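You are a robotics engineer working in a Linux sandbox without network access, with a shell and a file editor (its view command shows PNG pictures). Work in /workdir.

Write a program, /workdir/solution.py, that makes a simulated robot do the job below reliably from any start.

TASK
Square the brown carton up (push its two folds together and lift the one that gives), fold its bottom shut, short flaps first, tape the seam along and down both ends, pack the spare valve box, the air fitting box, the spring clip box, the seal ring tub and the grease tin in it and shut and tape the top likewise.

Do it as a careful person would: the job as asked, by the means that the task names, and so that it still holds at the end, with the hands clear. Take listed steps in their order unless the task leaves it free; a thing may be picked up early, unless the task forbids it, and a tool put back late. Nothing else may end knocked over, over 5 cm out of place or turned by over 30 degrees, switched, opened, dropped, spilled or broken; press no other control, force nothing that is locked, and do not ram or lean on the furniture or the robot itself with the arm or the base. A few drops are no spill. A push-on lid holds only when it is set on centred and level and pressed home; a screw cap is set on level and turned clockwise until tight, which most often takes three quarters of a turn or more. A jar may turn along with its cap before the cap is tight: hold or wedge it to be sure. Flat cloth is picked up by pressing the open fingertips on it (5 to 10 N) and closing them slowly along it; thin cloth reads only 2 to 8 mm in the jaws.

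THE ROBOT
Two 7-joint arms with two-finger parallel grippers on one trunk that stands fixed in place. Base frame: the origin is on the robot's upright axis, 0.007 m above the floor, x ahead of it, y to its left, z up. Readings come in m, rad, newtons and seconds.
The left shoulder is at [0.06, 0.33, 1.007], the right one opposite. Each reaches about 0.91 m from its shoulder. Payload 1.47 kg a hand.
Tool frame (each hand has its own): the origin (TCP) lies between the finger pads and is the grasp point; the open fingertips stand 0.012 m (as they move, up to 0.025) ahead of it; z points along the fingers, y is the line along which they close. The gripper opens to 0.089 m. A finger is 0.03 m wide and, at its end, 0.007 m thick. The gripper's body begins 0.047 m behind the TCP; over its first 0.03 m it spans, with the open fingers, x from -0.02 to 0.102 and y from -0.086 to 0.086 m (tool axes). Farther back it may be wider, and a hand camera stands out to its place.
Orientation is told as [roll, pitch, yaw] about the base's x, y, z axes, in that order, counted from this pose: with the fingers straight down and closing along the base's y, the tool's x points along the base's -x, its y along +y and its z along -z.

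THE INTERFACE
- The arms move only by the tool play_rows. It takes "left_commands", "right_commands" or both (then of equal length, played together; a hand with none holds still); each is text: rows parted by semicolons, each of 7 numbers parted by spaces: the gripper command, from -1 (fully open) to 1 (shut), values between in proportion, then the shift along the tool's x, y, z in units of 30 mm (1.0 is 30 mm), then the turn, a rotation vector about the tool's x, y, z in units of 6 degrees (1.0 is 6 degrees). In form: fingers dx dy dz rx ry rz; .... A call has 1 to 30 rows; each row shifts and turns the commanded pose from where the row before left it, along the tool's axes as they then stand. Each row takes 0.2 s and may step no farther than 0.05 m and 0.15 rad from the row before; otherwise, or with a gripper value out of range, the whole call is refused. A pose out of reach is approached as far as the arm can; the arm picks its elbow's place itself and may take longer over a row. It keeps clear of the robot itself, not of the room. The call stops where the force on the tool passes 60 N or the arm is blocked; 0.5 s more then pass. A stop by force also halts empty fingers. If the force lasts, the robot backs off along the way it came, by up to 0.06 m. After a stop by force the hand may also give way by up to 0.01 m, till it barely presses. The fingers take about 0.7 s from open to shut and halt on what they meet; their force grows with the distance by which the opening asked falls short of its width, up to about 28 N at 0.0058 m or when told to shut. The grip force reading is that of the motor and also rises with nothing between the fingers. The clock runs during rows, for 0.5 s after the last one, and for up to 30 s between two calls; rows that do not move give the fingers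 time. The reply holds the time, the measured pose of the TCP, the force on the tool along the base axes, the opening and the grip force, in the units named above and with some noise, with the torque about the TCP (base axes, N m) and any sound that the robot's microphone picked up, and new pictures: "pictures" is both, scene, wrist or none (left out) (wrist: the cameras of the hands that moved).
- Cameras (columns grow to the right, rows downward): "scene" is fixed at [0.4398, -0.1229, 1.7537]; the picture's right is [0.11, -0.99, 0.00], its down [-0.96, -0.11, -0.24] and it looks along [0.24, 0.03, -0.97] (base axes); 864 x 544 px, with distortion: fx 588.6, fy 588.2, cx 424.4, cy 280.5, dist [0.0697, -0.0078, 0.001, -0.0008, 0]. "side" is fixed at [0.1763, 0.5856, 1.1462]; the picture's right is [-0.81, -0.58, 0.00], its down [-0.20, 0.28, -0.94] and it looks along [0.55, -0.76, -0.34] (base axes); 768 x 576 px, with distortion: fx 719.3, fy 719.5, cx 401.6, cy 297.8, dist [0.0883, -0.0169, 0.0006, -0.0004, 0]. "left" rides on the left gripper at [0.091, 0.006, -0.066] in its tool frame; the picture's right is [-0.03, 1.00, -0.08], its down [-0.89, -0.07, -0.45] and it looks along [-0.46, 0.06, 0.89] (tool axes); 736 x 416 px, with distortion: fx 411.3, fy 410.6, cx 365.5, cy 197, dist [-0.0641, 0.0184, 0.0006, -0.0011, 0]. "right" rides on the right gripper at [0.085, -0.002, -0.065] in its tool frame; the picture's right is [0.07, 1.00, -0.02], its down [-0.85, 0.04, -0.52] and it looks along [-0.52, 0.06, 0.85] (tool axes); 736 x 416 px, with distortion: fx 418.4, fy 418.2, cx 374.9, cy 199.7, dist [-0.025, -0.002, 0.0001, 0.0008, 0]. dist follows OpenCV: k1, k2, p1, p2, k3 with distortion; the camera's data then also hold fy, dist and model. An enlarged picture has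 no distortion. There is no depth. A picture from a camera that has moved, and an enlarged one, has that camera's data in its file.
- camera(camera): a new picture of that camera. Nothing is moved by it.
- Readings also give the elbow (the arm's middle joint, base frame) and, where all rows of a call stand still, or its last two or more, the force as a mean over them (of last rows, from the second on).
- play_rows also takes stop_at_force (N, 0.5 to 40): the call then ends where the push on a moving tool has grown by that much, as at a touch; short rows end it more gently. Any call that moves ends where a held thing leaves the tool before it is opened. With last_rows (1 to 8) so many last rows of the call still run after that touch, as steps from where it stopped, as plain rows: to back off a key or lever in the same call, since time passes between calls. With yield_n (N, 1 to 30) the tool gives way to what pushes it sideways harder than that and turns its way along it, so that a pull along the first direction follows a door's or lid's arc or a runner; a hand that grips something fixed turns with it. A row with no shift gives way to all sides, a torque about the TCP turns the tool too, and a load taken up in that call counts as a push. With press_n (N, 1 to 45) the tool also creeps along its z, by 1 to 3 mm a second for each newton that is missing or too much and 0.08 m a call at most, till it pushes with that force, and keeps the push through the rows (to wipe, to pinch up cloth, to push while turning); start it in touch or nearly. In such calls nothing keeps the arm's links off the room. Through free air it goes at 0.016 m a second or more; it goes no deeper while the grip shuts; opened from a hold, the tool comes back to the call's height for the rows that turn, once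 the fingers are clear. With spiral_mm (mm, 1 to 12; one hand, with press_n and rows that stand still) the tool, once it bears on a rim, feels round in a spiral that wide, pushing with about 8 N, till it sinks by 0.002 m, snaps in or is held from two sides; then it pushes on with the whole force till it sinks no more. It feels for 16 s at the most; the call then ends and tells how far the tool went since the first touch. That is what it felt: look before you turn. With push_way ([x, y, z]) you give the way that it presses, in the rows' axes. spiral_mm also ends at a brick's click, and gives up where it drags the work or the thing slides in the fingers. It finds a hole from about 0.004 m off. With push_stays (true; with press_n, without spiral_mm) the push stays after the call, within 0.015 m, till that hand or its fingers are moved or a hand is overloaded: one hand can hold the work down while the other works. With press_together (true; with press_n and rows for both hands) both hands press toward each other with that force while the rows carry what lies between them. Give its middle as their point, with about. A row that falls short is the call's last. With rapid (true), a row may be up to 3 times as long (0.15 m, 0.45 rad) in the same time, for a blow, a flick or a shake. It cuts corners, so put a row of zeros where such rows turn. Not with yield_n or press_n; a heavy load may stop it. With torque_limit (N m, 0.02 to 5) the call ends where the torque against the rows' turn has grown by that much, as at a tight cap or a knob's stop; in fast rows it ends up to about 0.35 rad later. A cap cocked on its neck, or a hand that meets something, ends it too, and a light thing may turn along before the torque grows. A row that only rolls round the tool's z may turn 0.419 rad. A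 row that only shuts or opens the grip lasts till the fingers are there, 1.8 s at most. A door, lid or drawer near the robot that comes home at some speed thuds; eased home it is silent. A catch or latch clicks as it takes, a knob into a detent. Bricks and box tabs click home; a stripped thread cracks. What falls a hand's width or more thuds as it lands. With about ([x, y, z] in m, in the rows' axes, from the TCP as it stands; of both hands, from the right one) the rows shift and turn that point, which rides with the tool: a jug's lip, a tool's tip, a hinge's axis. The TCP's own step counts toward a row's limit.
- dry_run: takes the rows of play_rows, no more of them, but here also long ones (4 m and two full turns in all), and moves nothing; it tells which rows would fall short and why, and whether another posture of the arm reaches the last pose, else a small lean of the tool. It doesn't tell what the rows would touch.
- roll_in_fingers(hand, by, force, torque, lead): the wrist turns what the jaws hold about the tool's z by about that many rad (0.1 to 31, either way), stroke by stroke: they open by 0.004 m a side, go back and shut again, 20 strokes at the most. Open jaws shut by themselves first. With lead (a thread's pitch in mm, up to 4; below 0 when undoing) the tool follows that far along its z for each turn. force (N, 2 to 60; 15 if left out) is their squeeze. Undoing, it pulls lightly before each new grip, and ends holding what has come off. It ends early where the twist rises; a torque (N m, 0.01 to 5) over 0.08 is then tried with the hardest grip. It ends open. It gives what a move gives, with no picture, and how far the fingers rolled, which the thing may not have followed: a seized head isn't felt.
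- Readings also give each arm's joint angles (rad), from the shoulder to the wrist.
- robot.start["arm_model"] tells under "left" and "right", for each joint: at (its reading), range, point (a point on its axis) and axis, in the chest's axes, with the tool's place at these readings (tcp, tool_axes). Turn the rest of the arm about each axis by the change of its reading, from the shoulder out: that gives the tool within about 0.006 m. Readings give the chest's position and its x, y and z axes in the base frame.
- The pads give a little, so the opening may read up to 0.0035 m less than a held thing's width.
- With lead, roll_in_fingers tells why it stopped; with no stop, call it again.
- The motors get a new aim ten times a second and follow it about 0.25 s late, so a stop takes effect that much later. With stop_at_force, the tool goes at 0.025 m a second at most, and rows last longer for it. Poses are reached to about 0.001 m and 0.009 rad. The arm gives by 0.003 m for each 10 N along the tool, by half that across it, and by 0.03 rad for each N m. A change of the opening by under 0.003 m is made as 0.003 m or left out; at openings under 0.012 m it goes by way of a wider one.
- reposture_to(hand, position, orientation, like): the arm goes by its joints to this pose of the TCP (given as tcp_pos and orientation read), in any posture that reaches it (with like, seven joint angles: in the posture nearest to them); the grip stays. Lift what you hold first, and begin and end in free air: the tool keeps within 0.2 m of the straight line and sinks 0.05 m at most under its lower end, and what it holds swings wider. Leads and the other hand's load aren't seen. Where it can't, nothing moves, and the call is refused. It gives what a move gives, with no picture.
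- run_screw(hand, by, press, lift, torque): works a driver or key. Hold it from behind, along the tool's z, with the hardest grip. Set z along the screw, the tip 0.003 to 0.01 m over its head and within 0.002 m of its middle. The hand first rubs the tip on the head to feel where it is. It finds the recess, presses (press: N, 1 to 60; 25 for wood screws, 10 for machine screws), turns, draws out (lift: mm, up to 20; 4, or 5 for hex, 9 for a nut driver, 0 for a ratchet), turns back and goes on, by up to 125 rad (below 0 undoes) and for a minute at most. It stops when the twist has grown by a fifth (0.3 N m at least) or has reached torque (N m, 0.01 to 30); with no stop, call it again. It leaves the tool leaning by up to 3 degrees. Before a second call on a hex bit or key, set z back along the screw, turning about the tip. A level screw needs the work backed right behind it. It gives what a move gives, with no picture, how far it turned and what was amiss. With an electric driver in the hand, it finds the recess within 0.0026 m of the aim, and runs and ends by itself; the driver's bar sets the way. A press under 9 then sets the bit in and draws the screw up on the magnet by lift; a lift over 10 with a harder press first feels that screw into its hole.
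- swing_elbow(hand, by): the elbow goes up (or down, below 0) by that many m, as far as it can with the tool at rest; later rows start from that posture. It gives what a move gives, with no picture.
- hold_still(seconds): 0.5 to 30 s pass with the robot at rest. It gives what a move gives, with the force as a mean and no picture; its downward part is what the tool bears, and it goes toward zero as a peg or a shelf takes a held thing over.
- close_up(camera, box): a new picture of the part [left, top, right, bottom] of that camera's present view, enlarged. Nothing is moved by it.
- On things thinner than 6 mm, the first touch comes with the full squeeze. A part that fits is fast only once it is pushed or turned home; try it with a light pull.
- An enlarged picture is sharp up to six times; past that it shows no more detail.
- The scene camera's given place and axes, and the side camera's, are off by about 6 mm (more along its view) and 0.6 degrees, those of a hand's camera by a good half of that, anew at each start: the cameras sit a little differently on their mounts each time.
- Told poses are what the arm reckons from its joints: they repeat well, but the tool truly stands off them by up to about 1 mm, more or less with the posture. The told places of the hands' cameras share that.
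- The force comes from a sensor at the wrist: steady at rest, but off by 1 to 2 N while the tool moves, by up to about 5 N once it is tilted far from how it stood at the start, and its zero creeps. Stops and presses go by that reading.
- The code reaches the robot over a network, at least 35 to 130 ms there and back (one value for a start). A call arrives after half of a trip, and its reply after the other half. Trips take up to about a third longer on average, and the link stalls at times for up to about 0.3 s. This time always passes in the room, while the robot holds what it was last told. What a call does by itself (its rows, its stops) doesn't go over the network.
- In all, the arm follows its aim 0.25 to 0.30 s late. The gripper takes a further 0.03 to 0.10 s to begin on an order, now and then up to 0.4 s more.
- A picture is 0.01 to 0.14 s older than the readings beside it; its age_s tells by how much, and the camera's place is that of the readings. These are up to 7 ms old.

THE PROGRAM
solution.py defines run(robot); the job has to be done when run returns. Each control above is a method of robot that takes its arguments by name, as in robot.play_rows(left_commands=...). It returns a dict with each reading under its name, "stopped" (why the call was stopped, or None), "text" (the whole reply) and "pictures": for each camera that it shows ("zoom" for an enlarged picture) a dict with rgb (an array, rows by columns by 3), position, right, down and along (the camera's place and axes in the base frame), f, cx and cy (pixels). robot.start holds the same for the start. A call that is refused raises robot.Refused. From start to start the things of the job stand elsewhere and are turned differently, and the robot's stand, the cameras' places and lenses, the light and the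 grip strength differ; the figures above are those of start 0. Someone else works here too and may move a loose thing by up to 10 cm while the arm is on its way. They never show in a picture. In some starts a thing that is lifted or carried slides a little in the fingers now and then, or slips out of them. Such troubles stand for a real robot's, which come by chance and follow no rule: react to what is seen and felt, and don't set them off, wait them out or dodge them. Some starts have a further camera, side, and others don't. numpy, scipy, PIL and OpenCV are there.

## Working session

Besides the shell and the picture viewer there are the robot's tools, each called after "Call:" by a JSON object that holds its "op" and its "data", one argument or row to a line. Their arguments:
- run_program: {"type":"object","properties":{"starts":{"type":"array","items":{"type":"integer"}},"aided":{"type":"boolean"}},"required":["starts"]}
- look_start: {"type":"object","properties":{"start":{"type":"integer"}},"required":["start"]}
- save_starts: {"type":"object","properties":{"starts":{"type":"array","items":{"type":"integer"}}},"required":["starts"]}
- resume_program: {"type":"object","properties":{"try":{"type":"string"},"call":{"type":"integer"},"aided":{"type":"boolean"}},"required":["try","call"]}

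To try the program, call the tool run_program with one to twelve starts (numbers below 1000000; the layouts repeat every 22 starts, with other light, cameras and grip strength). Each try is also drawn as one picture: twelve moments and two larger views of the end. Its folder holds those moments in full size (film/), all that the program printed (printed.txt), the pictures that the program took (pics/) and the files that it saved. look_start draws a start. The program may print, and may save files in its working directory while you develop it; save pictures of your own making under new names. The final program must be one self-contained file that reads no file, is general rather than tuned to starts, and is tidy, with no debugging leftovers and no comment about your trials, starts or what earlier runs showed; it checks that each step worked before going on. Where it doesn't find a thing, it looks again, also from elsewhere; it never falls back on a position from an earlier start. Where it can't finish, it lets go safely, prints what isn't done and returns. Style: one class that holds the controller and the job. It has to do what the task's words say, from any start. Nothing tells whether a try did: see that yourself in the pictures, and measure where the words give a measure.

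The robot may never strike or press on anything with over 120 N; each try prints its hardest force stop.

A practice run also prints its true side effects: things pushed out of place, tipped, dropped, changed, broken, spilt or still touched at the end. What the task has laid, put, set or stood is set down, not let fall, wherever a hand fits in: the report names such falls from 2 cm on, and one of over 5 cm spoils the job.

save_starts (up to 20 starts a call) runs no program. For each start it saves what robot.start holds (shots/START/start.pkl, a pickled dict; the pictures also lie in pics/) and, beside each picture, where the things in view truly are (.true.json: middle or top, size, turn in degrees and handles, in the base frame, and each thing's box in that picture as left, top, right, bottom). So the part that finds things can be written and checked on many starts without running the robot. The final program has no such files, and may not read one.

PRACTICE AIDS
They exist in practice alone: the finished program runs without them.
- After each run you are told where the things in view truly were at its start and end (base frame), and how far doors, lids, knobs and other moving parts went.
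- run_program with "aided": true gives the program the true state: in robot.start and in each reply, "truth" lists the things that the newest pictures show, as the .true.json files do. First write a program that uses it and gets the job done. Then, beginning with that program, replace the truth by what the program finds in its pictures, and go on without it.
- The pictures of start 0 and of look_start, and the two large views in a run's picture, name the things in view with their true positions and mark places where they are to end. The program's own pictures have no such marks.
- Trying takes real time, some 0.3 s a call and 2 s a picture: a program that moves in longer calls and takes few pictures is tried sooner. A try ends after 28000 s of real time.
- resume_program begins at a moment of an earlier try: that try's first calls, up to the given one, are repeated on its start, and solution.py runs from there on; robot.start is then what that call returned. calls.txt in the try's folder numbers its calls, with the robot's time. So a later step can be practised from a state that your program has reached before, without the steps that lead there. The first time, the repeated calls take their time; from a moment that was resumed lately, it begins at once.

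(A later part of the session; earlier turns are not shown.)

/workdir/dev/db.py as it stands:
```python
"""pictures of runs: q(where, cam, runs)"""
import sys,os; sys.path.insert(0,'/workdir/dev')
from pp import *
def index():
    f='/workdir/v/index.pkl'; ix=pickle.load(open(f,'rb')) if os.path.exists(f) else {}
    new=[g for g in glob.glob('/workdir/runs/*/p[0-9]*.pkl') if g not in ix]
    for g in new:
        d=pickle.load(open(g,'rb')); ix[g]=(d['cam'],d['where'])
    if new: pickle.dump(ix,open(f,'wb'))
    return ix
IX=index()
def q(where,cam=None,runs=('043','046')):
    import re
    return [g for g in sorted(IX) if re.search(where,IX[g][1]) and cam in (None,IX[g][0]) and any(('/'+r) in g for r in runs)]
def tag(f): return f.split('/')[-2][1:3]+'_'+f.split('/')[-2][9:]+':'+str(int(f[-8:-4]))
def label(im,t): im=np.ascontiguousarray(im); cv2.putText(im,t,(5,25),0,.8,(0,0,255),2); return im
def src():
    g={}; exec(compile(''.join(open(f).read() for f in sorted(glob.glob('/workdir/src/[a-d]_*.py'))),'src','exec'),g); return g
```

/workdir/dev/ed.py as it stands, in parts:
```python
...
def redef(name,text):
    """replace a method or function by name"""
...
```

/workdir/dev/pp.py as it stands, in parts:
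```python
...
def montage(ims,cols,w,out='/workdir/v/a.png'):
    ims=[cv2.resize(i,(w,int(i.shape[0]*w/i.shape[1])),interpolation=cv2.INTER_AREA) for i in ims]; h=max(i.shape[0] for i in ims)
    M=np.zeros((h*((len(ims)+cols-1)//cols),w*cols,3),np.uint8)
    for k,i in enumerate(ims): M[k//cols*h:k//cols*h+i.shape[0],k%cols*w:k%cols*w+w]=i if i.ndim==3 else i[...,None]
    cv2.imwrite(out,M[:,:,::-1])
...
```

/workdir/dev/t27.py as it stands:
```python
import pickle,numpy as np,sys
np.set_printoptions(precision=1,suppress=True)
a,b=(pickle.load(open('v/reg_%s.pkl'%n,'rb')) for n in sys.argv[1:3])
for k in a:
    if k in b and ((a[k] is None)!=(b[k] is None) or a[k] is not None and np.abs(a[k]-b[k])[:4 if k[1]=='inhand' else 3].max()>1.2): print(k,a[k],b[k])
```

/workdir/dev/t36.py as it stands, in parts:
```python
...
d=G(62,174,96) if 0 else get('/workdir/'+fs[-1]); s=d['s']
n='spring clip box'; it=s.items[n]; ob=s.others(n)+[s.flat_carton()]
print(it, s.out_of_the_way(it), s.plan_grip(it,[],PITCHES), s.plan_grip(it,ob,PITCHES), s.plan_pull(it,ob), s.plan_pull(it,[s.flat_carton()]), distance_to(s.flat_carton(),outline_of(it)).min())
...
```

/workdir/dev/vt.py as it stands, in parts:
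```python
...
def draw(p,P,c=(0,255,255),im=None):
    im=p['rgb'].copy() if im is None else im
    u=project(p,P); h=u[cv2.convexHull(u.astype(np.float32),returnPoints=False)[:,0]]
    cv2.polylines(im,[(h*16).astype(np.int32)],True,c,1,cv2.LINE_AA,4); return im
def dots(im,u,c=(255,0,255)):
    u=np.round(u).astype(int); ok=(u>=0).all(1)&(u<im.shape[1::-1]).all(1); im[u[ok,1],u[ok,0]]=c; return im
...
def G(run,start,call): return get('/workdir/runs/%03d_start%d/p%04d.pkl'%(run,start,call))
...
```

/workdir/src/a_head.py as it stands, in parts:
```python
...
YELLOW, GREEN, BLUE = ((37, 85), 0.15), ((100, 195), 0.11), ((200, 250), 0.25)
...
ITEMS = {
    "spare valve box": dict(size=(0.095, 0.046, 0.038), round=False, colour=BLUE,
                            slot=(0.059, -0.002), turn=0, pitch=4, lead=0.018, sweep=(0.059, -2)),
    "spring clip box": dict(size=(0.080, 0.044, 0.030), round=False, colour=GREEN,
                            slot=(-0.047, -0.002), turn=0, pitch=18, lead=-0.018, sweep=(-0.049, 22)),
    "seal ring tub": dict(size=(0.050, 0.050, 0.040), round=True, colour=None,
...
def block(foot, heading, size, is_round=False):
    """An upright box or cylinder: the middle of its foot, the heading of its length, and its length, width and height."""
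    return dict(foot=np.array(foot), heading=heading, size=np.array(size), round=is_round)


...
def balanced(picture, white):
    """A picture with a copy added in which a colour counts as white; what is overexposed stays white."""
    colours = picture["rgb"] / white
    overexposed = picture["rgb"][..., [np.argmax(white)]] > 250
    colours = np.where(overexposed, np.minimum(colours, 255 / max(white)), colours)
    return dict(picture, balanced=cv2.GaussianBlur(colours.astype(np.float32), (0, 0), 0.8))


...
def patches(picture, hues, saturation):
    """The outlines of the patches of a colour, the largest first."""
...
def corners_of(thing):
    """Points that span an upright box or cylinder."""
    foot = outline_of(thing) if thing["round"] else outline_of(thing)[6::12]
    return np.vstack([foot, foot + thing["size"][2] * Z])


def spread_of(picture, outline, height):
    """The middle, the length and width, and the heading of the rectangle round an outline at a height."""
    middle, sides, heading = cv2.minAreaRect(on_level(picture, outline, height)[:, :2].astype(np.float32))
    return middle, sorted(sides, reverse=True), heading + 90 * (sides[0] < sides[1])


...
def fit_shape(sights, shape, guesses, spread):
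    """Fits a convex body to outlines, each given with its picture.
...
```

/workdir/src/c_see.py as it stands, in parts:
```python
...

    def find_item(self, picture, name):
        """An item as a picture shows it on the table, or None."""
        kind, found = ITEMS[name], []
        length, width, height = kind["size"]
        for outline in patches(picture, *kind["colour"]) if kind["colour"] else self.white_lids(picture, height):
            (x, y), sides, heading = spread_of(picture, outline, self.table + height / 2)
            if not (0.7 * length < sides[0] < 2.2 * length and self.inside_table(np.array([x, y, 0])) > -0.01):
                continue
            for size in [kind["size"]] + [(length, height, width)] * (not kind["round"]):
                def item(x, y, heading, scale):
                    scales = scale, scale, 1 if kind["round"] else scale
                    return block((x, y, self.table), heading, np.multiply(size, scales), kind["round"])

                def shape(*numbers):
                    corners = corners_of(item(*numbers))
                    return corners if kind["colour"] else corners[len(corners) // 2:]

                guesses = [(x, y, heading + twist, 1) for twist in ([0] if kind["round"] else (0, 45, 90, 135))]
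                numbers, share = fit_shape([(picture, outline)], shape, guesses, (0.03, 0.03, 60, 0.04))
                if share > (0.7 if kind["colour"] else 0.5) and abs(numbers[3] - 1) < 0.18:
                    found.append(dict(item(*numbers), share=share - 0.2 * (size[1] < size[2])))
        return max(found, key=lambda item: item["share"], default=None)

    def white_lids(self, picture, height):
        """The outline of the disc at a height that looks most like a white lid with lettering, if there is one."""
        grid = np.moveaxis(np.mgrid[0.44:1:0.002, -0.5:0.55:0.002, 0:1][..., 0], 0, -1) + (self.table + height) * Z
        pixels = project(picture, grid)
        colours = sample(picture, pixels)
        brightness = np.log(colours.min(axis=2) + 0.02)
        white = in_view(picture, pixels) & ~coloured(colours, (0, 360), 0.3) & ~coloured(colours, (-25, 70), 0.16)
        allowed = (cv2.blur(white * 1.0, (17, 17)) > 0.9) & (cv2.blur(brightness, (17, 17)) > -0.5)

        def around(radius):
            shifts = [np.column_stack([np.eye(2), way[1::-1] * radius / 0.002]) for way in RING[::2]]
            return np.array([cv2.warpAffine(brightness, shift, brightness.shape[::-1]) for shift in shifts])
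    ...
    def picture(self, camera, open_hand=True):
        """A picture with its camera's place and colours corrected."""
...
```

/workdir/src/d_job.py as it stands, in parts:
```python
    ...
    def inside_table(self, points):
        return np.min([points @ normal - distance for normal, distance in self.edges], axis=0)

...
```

```bash
cd /workdir && cat > dev/t37.py <<'E'
import sys; sys.path.insert(0,'dev')
from vt import *
d=G(62,174,75); s=d['s']; p=d['pic']
n='spring clip box'; r=s.find_item(p,n); print(r['size']*1e3,r['foot']*1e3,r['share'])
im=draw(p,corners_of(r))
for o in patches(p,*GREEN): dots(im,o)
d=G(62,174,73); r=s.find_item(d['pic'],n); print(r['size']*1e3,r['foot']*1e3,r['share'])
im2=draw(d['pic'],corners_of(r))
for o in patches(d['pic'],*GREEN): dots(im2,o)
montage([im,im2[:208,368:]],2,736)
E
python3 dev/t37.py
```

```text
[76.21 28.58 41.92] [829.88  32.33 751.28] 0.5405913086922851
[72.36 39.8  27.13] [830.18  31.54 751.28] 0.950329695442705
```

View /workdir/v/a.png

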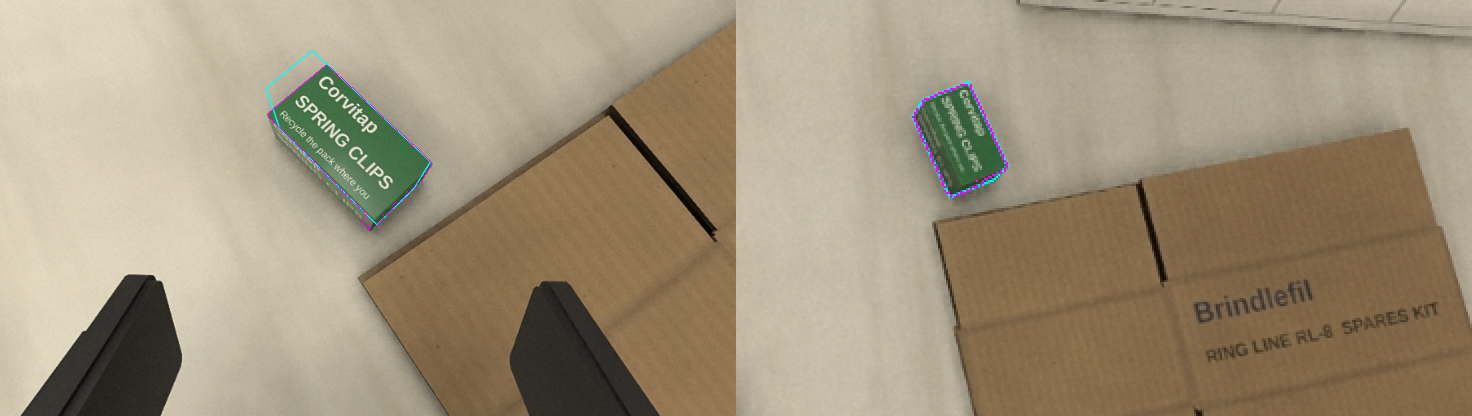

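```bash
cd /workdir && cat dev/ed.py && python3 - <<'E'
import sys; sys.path.insert(0,'dev')
from ed import *
redef('balanced','''def balanced(picture, white):
    """A picture with a copy added in which a colour counts as white; what is overexposed takes on no tint."""
    colours = picture["rgb"] / white
    colours = np.where(picture["rgb"] > 250, colours.max(axis=2, keepdims=True), colours)
    return dict(picture, balanced=cv2.GaussianBlur(colours.astype(np.float32), (0, 0), 0.8))
''')
E
git diff --stat 2>/dev/null | tail -1; grep -n "def balanced" -A8 src/a_head.py
```

```text
import glob
def rep(a,b,n=1):
    hit=0
    for f in sorted(glob.glob('/workdir/src/*.py'))+['/workdir/dev/shim.py','/workdir/dev/mock2.py']:
        s=open(f).read()
        if a in s: hit+=s.count(a); open(f,'w').write(s.replace(a,b))
    if hit!=n: print('!!',hit,'hits for',a[:70])
def redef(name,text):
    """replace a method or function by name"""
    import re
    for f in sorted(glob.glob('/workdir/src/*.py')):
        s=open(f).read(); m=re.search(r'^( *)def %s\('%name,s,re.M)
        if m and len(m.group(1))<=4:
            e=re.compile(r'\n\n+(?= {0,%d}\S)'%len(m.group(1))).search(s,m.end())
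            end=e.start() if e else len(s.rstrip('\n'))
            new=s[:m.start()]+text.strip('\n')+s[end:] if text.strip() else s[:m.start()].rstrip('\n')+s[end:]
            open(f,'w').write(new); return
    print('!! no def',name)
244:def balanced(picture, white):
245-    """A picture with a copy added in which a colour counts as white; what is overexposed takes on no tint."""
246-    colours = picture["rgb"] / white
247-    colours = np.where(picture["rgb"] > 250, colours.max(axis=2, keepdims=True), colours)
248-    return dict(picture, balanced=cv2.GaussianBlur(colours.astype(np.float32), (0, 0), 0.8))
249-
250-
251-def sample(picture, pixels):
252-    """The colours at a grid of pixels, with the table's colour as white."""
```

```bash
cd /workdir && python3 - <<'E'
import sys; sys.path.insert(0,'dev')
from ed import *
redef('find_item','''    def find_item(self, picture, name):
        """An item as a picture shows it on the table, or None. Glare pales it, so several saturations are tried."""
        kind, found = ITEMS[name], []
        if kind["colour"]:
            hues, saturation = kind["colour"]
            outlines = (outline for part in (1, 2, 0.6) for outline in patches(picture, hues, part * saturation))
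        else:
            outlines = self.white_lids(picture, kind["size"][2])
        for outline in outlines:
            found += self.fit_item(picture, outline, kind)
            if any(item["share"] > 0.88 for item in found):
                break
        return max(found, key=lambda item: item["share"], default=None)

    def fit_item(self, picture, outline, kind):
        """The ways in which an item can lie on the table so as to show an outline."""
        length, width, height = kind["size"]
        (x, y), sides, heading = spread_of(picture, outline, self.table + height / 2)
        if not (0.7 * length < sides[0] < 2.2 * length and self.inside_table(np.array([x, y, 0])) > -0.01):
            return
        guesses = [(x, y, heading + twist, 1) for twist in ([0] if kind["round"] else (0, 45, 90, 135))]
        for size in [kind["size"]] + [(length, height, width)] * (not kind["round"]):
            def item(x, y, heading, scale):
                scales = scale, scale, 1 if kind["round"] else scale
                return block((x, y, self.table), heading, np.multiply(size, scales), kind["round"])

            def shape(*numbers):
                corners = corners_of(item(*numbers))
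                return corners if kind["colour"] else corners[len(corners) // 2:]

            numbers, share = fit_shape([(picture, outline)], shape, guesses, (0.03, 0.03, 60, 0.04))
            if share > (0.7 if kind["colour"] else 0.5) and abs(numbers[3] - 1) < 0.18:
                yield dict(item(*numbers), share=share - 0.2 * (size[1] < size[2]))
''')
E
RS="049_start119 050_start126 051_start129 052_start140 052_start142 060_start158 062_start165 062_start168 062_start170"; time python3 dev/t26.py new $RS; python3 dev/t27.py old new | cut -c1-150; python3 dev/t37.py
```

```text
1089 205
('49_119:49', 'seal ring tub') [723.9 169.2  53.4  72.3] [727.5 166.5  47.7  82.5]
('49_119:122', 'seal ring tub') [726.6 166.8  48.5  82.4] [727.5 166.8  47.   84.2]
('49_119:344', 'spring clip box') None [685.  273.   25.6  54.3]
('50_126:88', 'seal ring tub') [805.  -24.6  50.1  63.7] [803.2 -24.4  52.6  74.6]
('50_126:314', 'seal ring tub') [696.8 290.   52.6  90.3] [697.4 290.7  50.8  92. ]
('50_126:335', 'seal ring tub') [695.6 289.9  54.9  80. ] [696.4 290.5  52.2  86.9]
('51_129:47', 'seal ring tub') [546.1  92.   51.5  94.8] [546.2  92.1  49.4  91.6]
('51_129:99', 'seal ring tub') [791.8 305.6  50.   95.3] [790.7 305.4  48.2  93.5]
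('51_129:112', 'spare valve box') [730.9 383.   41.5  92.2] [732.3 383.7  40.7  88.7]
('51_129:305', 'spare valve box') [731.7 383.5  41.5  91.4] [733.2 384.1  40.6  88. ]
('51_129:305', 'seal ring tub') [792.4 305.7  50.1  95.5] [791.6 305.7  47.3  89.8]
('51_129:310', 'seal ring tub') [792.1 302.8  51.4  52.7] None
('52_140:39', 'spring clip box') None [629.5 215.8  46.6  96.1]
('52_140:41', 'spare valve box') None [659.7  73.4  49.5  97. ]
('52_140:41', 'spring clip box') [628.1 218.7  46.2  76.2] [624.9 218.4  43.4  81.4]
('52_140:49', 'spring clip box') None [628.3 216.3  46.2  96.1]
('52_140:51', 'spare valve box') None [658.8  73.8  48.8  97.1]
('52_140:64', 'spring clip box') None [628.1 216.2  46.2  95.5]
('52_140:66', 'spare valve box') None [659.1  73.3  48.8  97. ]
('52_140:66', 'spring clip box') [628.1 216.4  45.5  77.3] [625.  216.1  42.7  81.2]
('52_140:79', 'spring clip box') None [628.5 216.1  46.2  96.3]
('52_140:81', 'spare valve box') [713.9 157.8  45.4  84.2] [716.3 155.9  48.   89. ]
('52_140:83', 'grease tin') [669.5 320.1  54.8  71.5] None
('52_140:91', 'spring clip box') None [628.2 216.2  46.1  96. ]
('52_140:93', 'spare valve box') [713.4 157.7  45.4  84.2] [715.9 155.7  48.   88. ]
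('52_140:95', 'spring clip box') None [628.1 216.3  46.2  96.1]
('52_140:97', 'spare valve box') [713.6 156.9  45.5  84.6] [715.9 155.   48.1  89. ]
('52_140:303', 'spring clip box') None [628.1 216.1  46.2  96.6]
('52_140:305', 'spare valve box') [713.6 158.   45.1  84.4] [716.2 155.8  48.1  83.5]
('52_140:310', 'spring clip box') [625.7 226.9  38.8  75.7] [626.5 217.   45.2  80.1]
('52_140:328', 'spring clip box') None [628.2 216.2  46.1  95.9]
('52_142:104', 'gun') [ 963.8 -584.7   23.7    1. ] [ 963.5 -586.1   23.4    1. ]
('52_142:201', 'gun') [ 962.5 -589.8   22.7    1. ] [ 963.8 -589.1   22.7    1. ]
('52_142:425', 'gun') [ 967.4 -584.4   23.2    1. ] [ 968.7 -583.7   23.2    1. ]
('62_165:350', 'seal ring tub') [772.4 257.9  53.2  83.4] [773.2 257.8  51.6  95.1]
('62_168:136', 'gun') [ 717.5 -796.2  -41.6    1. ] [ 714.9 -792.3  -41.6    1. ]
('62_170:39', 'spring clip box') [570.8 -17.8  25.6  70. ] [569.9 -15.7  40.9  92.9]
('62_170:39', 'air fitting box') None [645.   96.9  46.8  97.5]
('62_170:41', 'spring clip box') [568.1 -18.1  39.2  70.9] [567.7 -14.6  40.7  77.6]
('62_170:41', 'air fitting box') None [643.4  99.1  48.9  95.9]
('62_170:43', 'spring clip box') [569.3 -15.   28.1  64.7] [569.7 -14.3  41.2  73.8]
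('62_170:43', 'air fitting box') None [645.   98.5  48.9  95.3]
('62_170:45', 'spare valve box') None [695.5 -23.4  43.2  96.7]
('62_170:45', 'spring clip box') [567.8 -14.9  38.5  92. ] [567.6 -15.5  39.9  93.3]
('62_170:45', 'air fitting box') None [643.7  98.7  48.6  96.1]
('62_170:47', 'spring clip box') None [567.3 -17.2  40.5  76.9]
('62_170:47', 'air fitting box') None [642.9  96.2  46.9  97. ]
('62_170:57', 'spring clip box') [570.4 -14.9  25.6  68.3] [569.8 -13.   40.6  94.4]
('62_170:57', 'air fitting box') None [644.   98.4  46.5  97.1]
('62_170:59', 'spring clip box') [568.9 -16.3  38.6  73.2] [568.5 -13.1  40.   78.4]
('62_170:59', 'air fitting box') None [643.3  99.   48.4  95.2]
('62_170:61', 'spring clip box') [569.3 -13.5  27.7  64.2] [569.8 -12.8  40.6  72.8]
('62_170:61', 'air fitting box') None [644.2  98.5  47.9  96.6]
('62_170:63', 'spare valve box') None [694.9 -22.4  42.5  97.3]
('62_170:63', 'spring clip box') [569.  -13.7  37.9  92.4] [568.7 -14.4  39.4  93.5]
('62_170:63', 'air fitting box') None [643.7  98.2  47.9  96.3]
('62_170:65', 'spring clip box') None [568.9 -13.3  40.   81.2]
('62_170:65', 'air fitting box') None [643.5  98.5  46.3  97.7]
('62_170:69', 'spring clip box') [569.7 -12.6  39.5  95.3] [570.4 -12.4  40.8  98.1]
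('62_170:80', 'spring clip box') [792.9 323.   37.7  91.2] [791.9 322.8  39.9  96.1]
('62_170:80', 'air fitting box') None [643.9  98.4  46.5  97.2]
('62_170:82', 'spring clip box') [792.3 324.7  38.1  95.9] [791.5 323.3  40.4  96.9]
('62_170:82', 'air fitting box') None [643.4  98.8  48.4  95.4]
('62_170:84', 'air fitting box') None [644.1  98.6  48.3  95.5]
('62_170:86', 'spare valve box') None [695.  -22.   42.5  97.7]
('62_170:86', 'air fitting box') None [643.8  98.4  47.9  95.9]
('62_170:88', 'spring clip box') [792.1 323.3  37.8  92.8] [791.8 322.9  40.   95.9]
('62_170:88', 'air fitting box') None [643.5  98.4  46.3  97. ]
('62_170:92', 'air fitting box') None [643.6  97.9  46.5  98.2]
('62_170:94', 'spring clip box') [792.7 322.8  36.9  94. ] [791.9 322.6  39.6  96.1]
('62_170:94', 'air fitting box') None [644.   98.2  46.3  97.1]
('62_170:96', 'spring clip box') [792.3 324.5  37.8  94.8] [791.6 323.3  40.2  97.4]
('62_170:96', 'air fitting box') None [643.4  98.8  48.2  96. ]
('62_170:98', 'air fitting box') None [644.   98.6  48.   96. ]
('62_170:100', 'spare valve box') None [695.1 -22.2  42.6  97.9]
('62_170:100', 'air fitting box') None [643.9  98.2  48.   95.8]
('62_170:102', 'spring clip box') [792.4 323.5  38.2  91.9] [791.8 323.   40.2  96.6]
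('62_170:102', 'air fitting box') None [643.4  98.5  46.2  97.5]
('62_170:129', 'spring clip box') [792.8 323.   37.1  93.5] [792.1 322.8  39.6  95.9]
('62_170:129', 'air fitting box') None [626.   27.7  45.6  96.3]
[73.15 40.23 27.43] [828.88  31.35 751.28] 0.9532759035862369
[72.36 39.8  27.13] [830.18  31.54 751.28] 0.950329695442705
real	2m31.613s
user	4m55.649s
sys	0m2.353s
```

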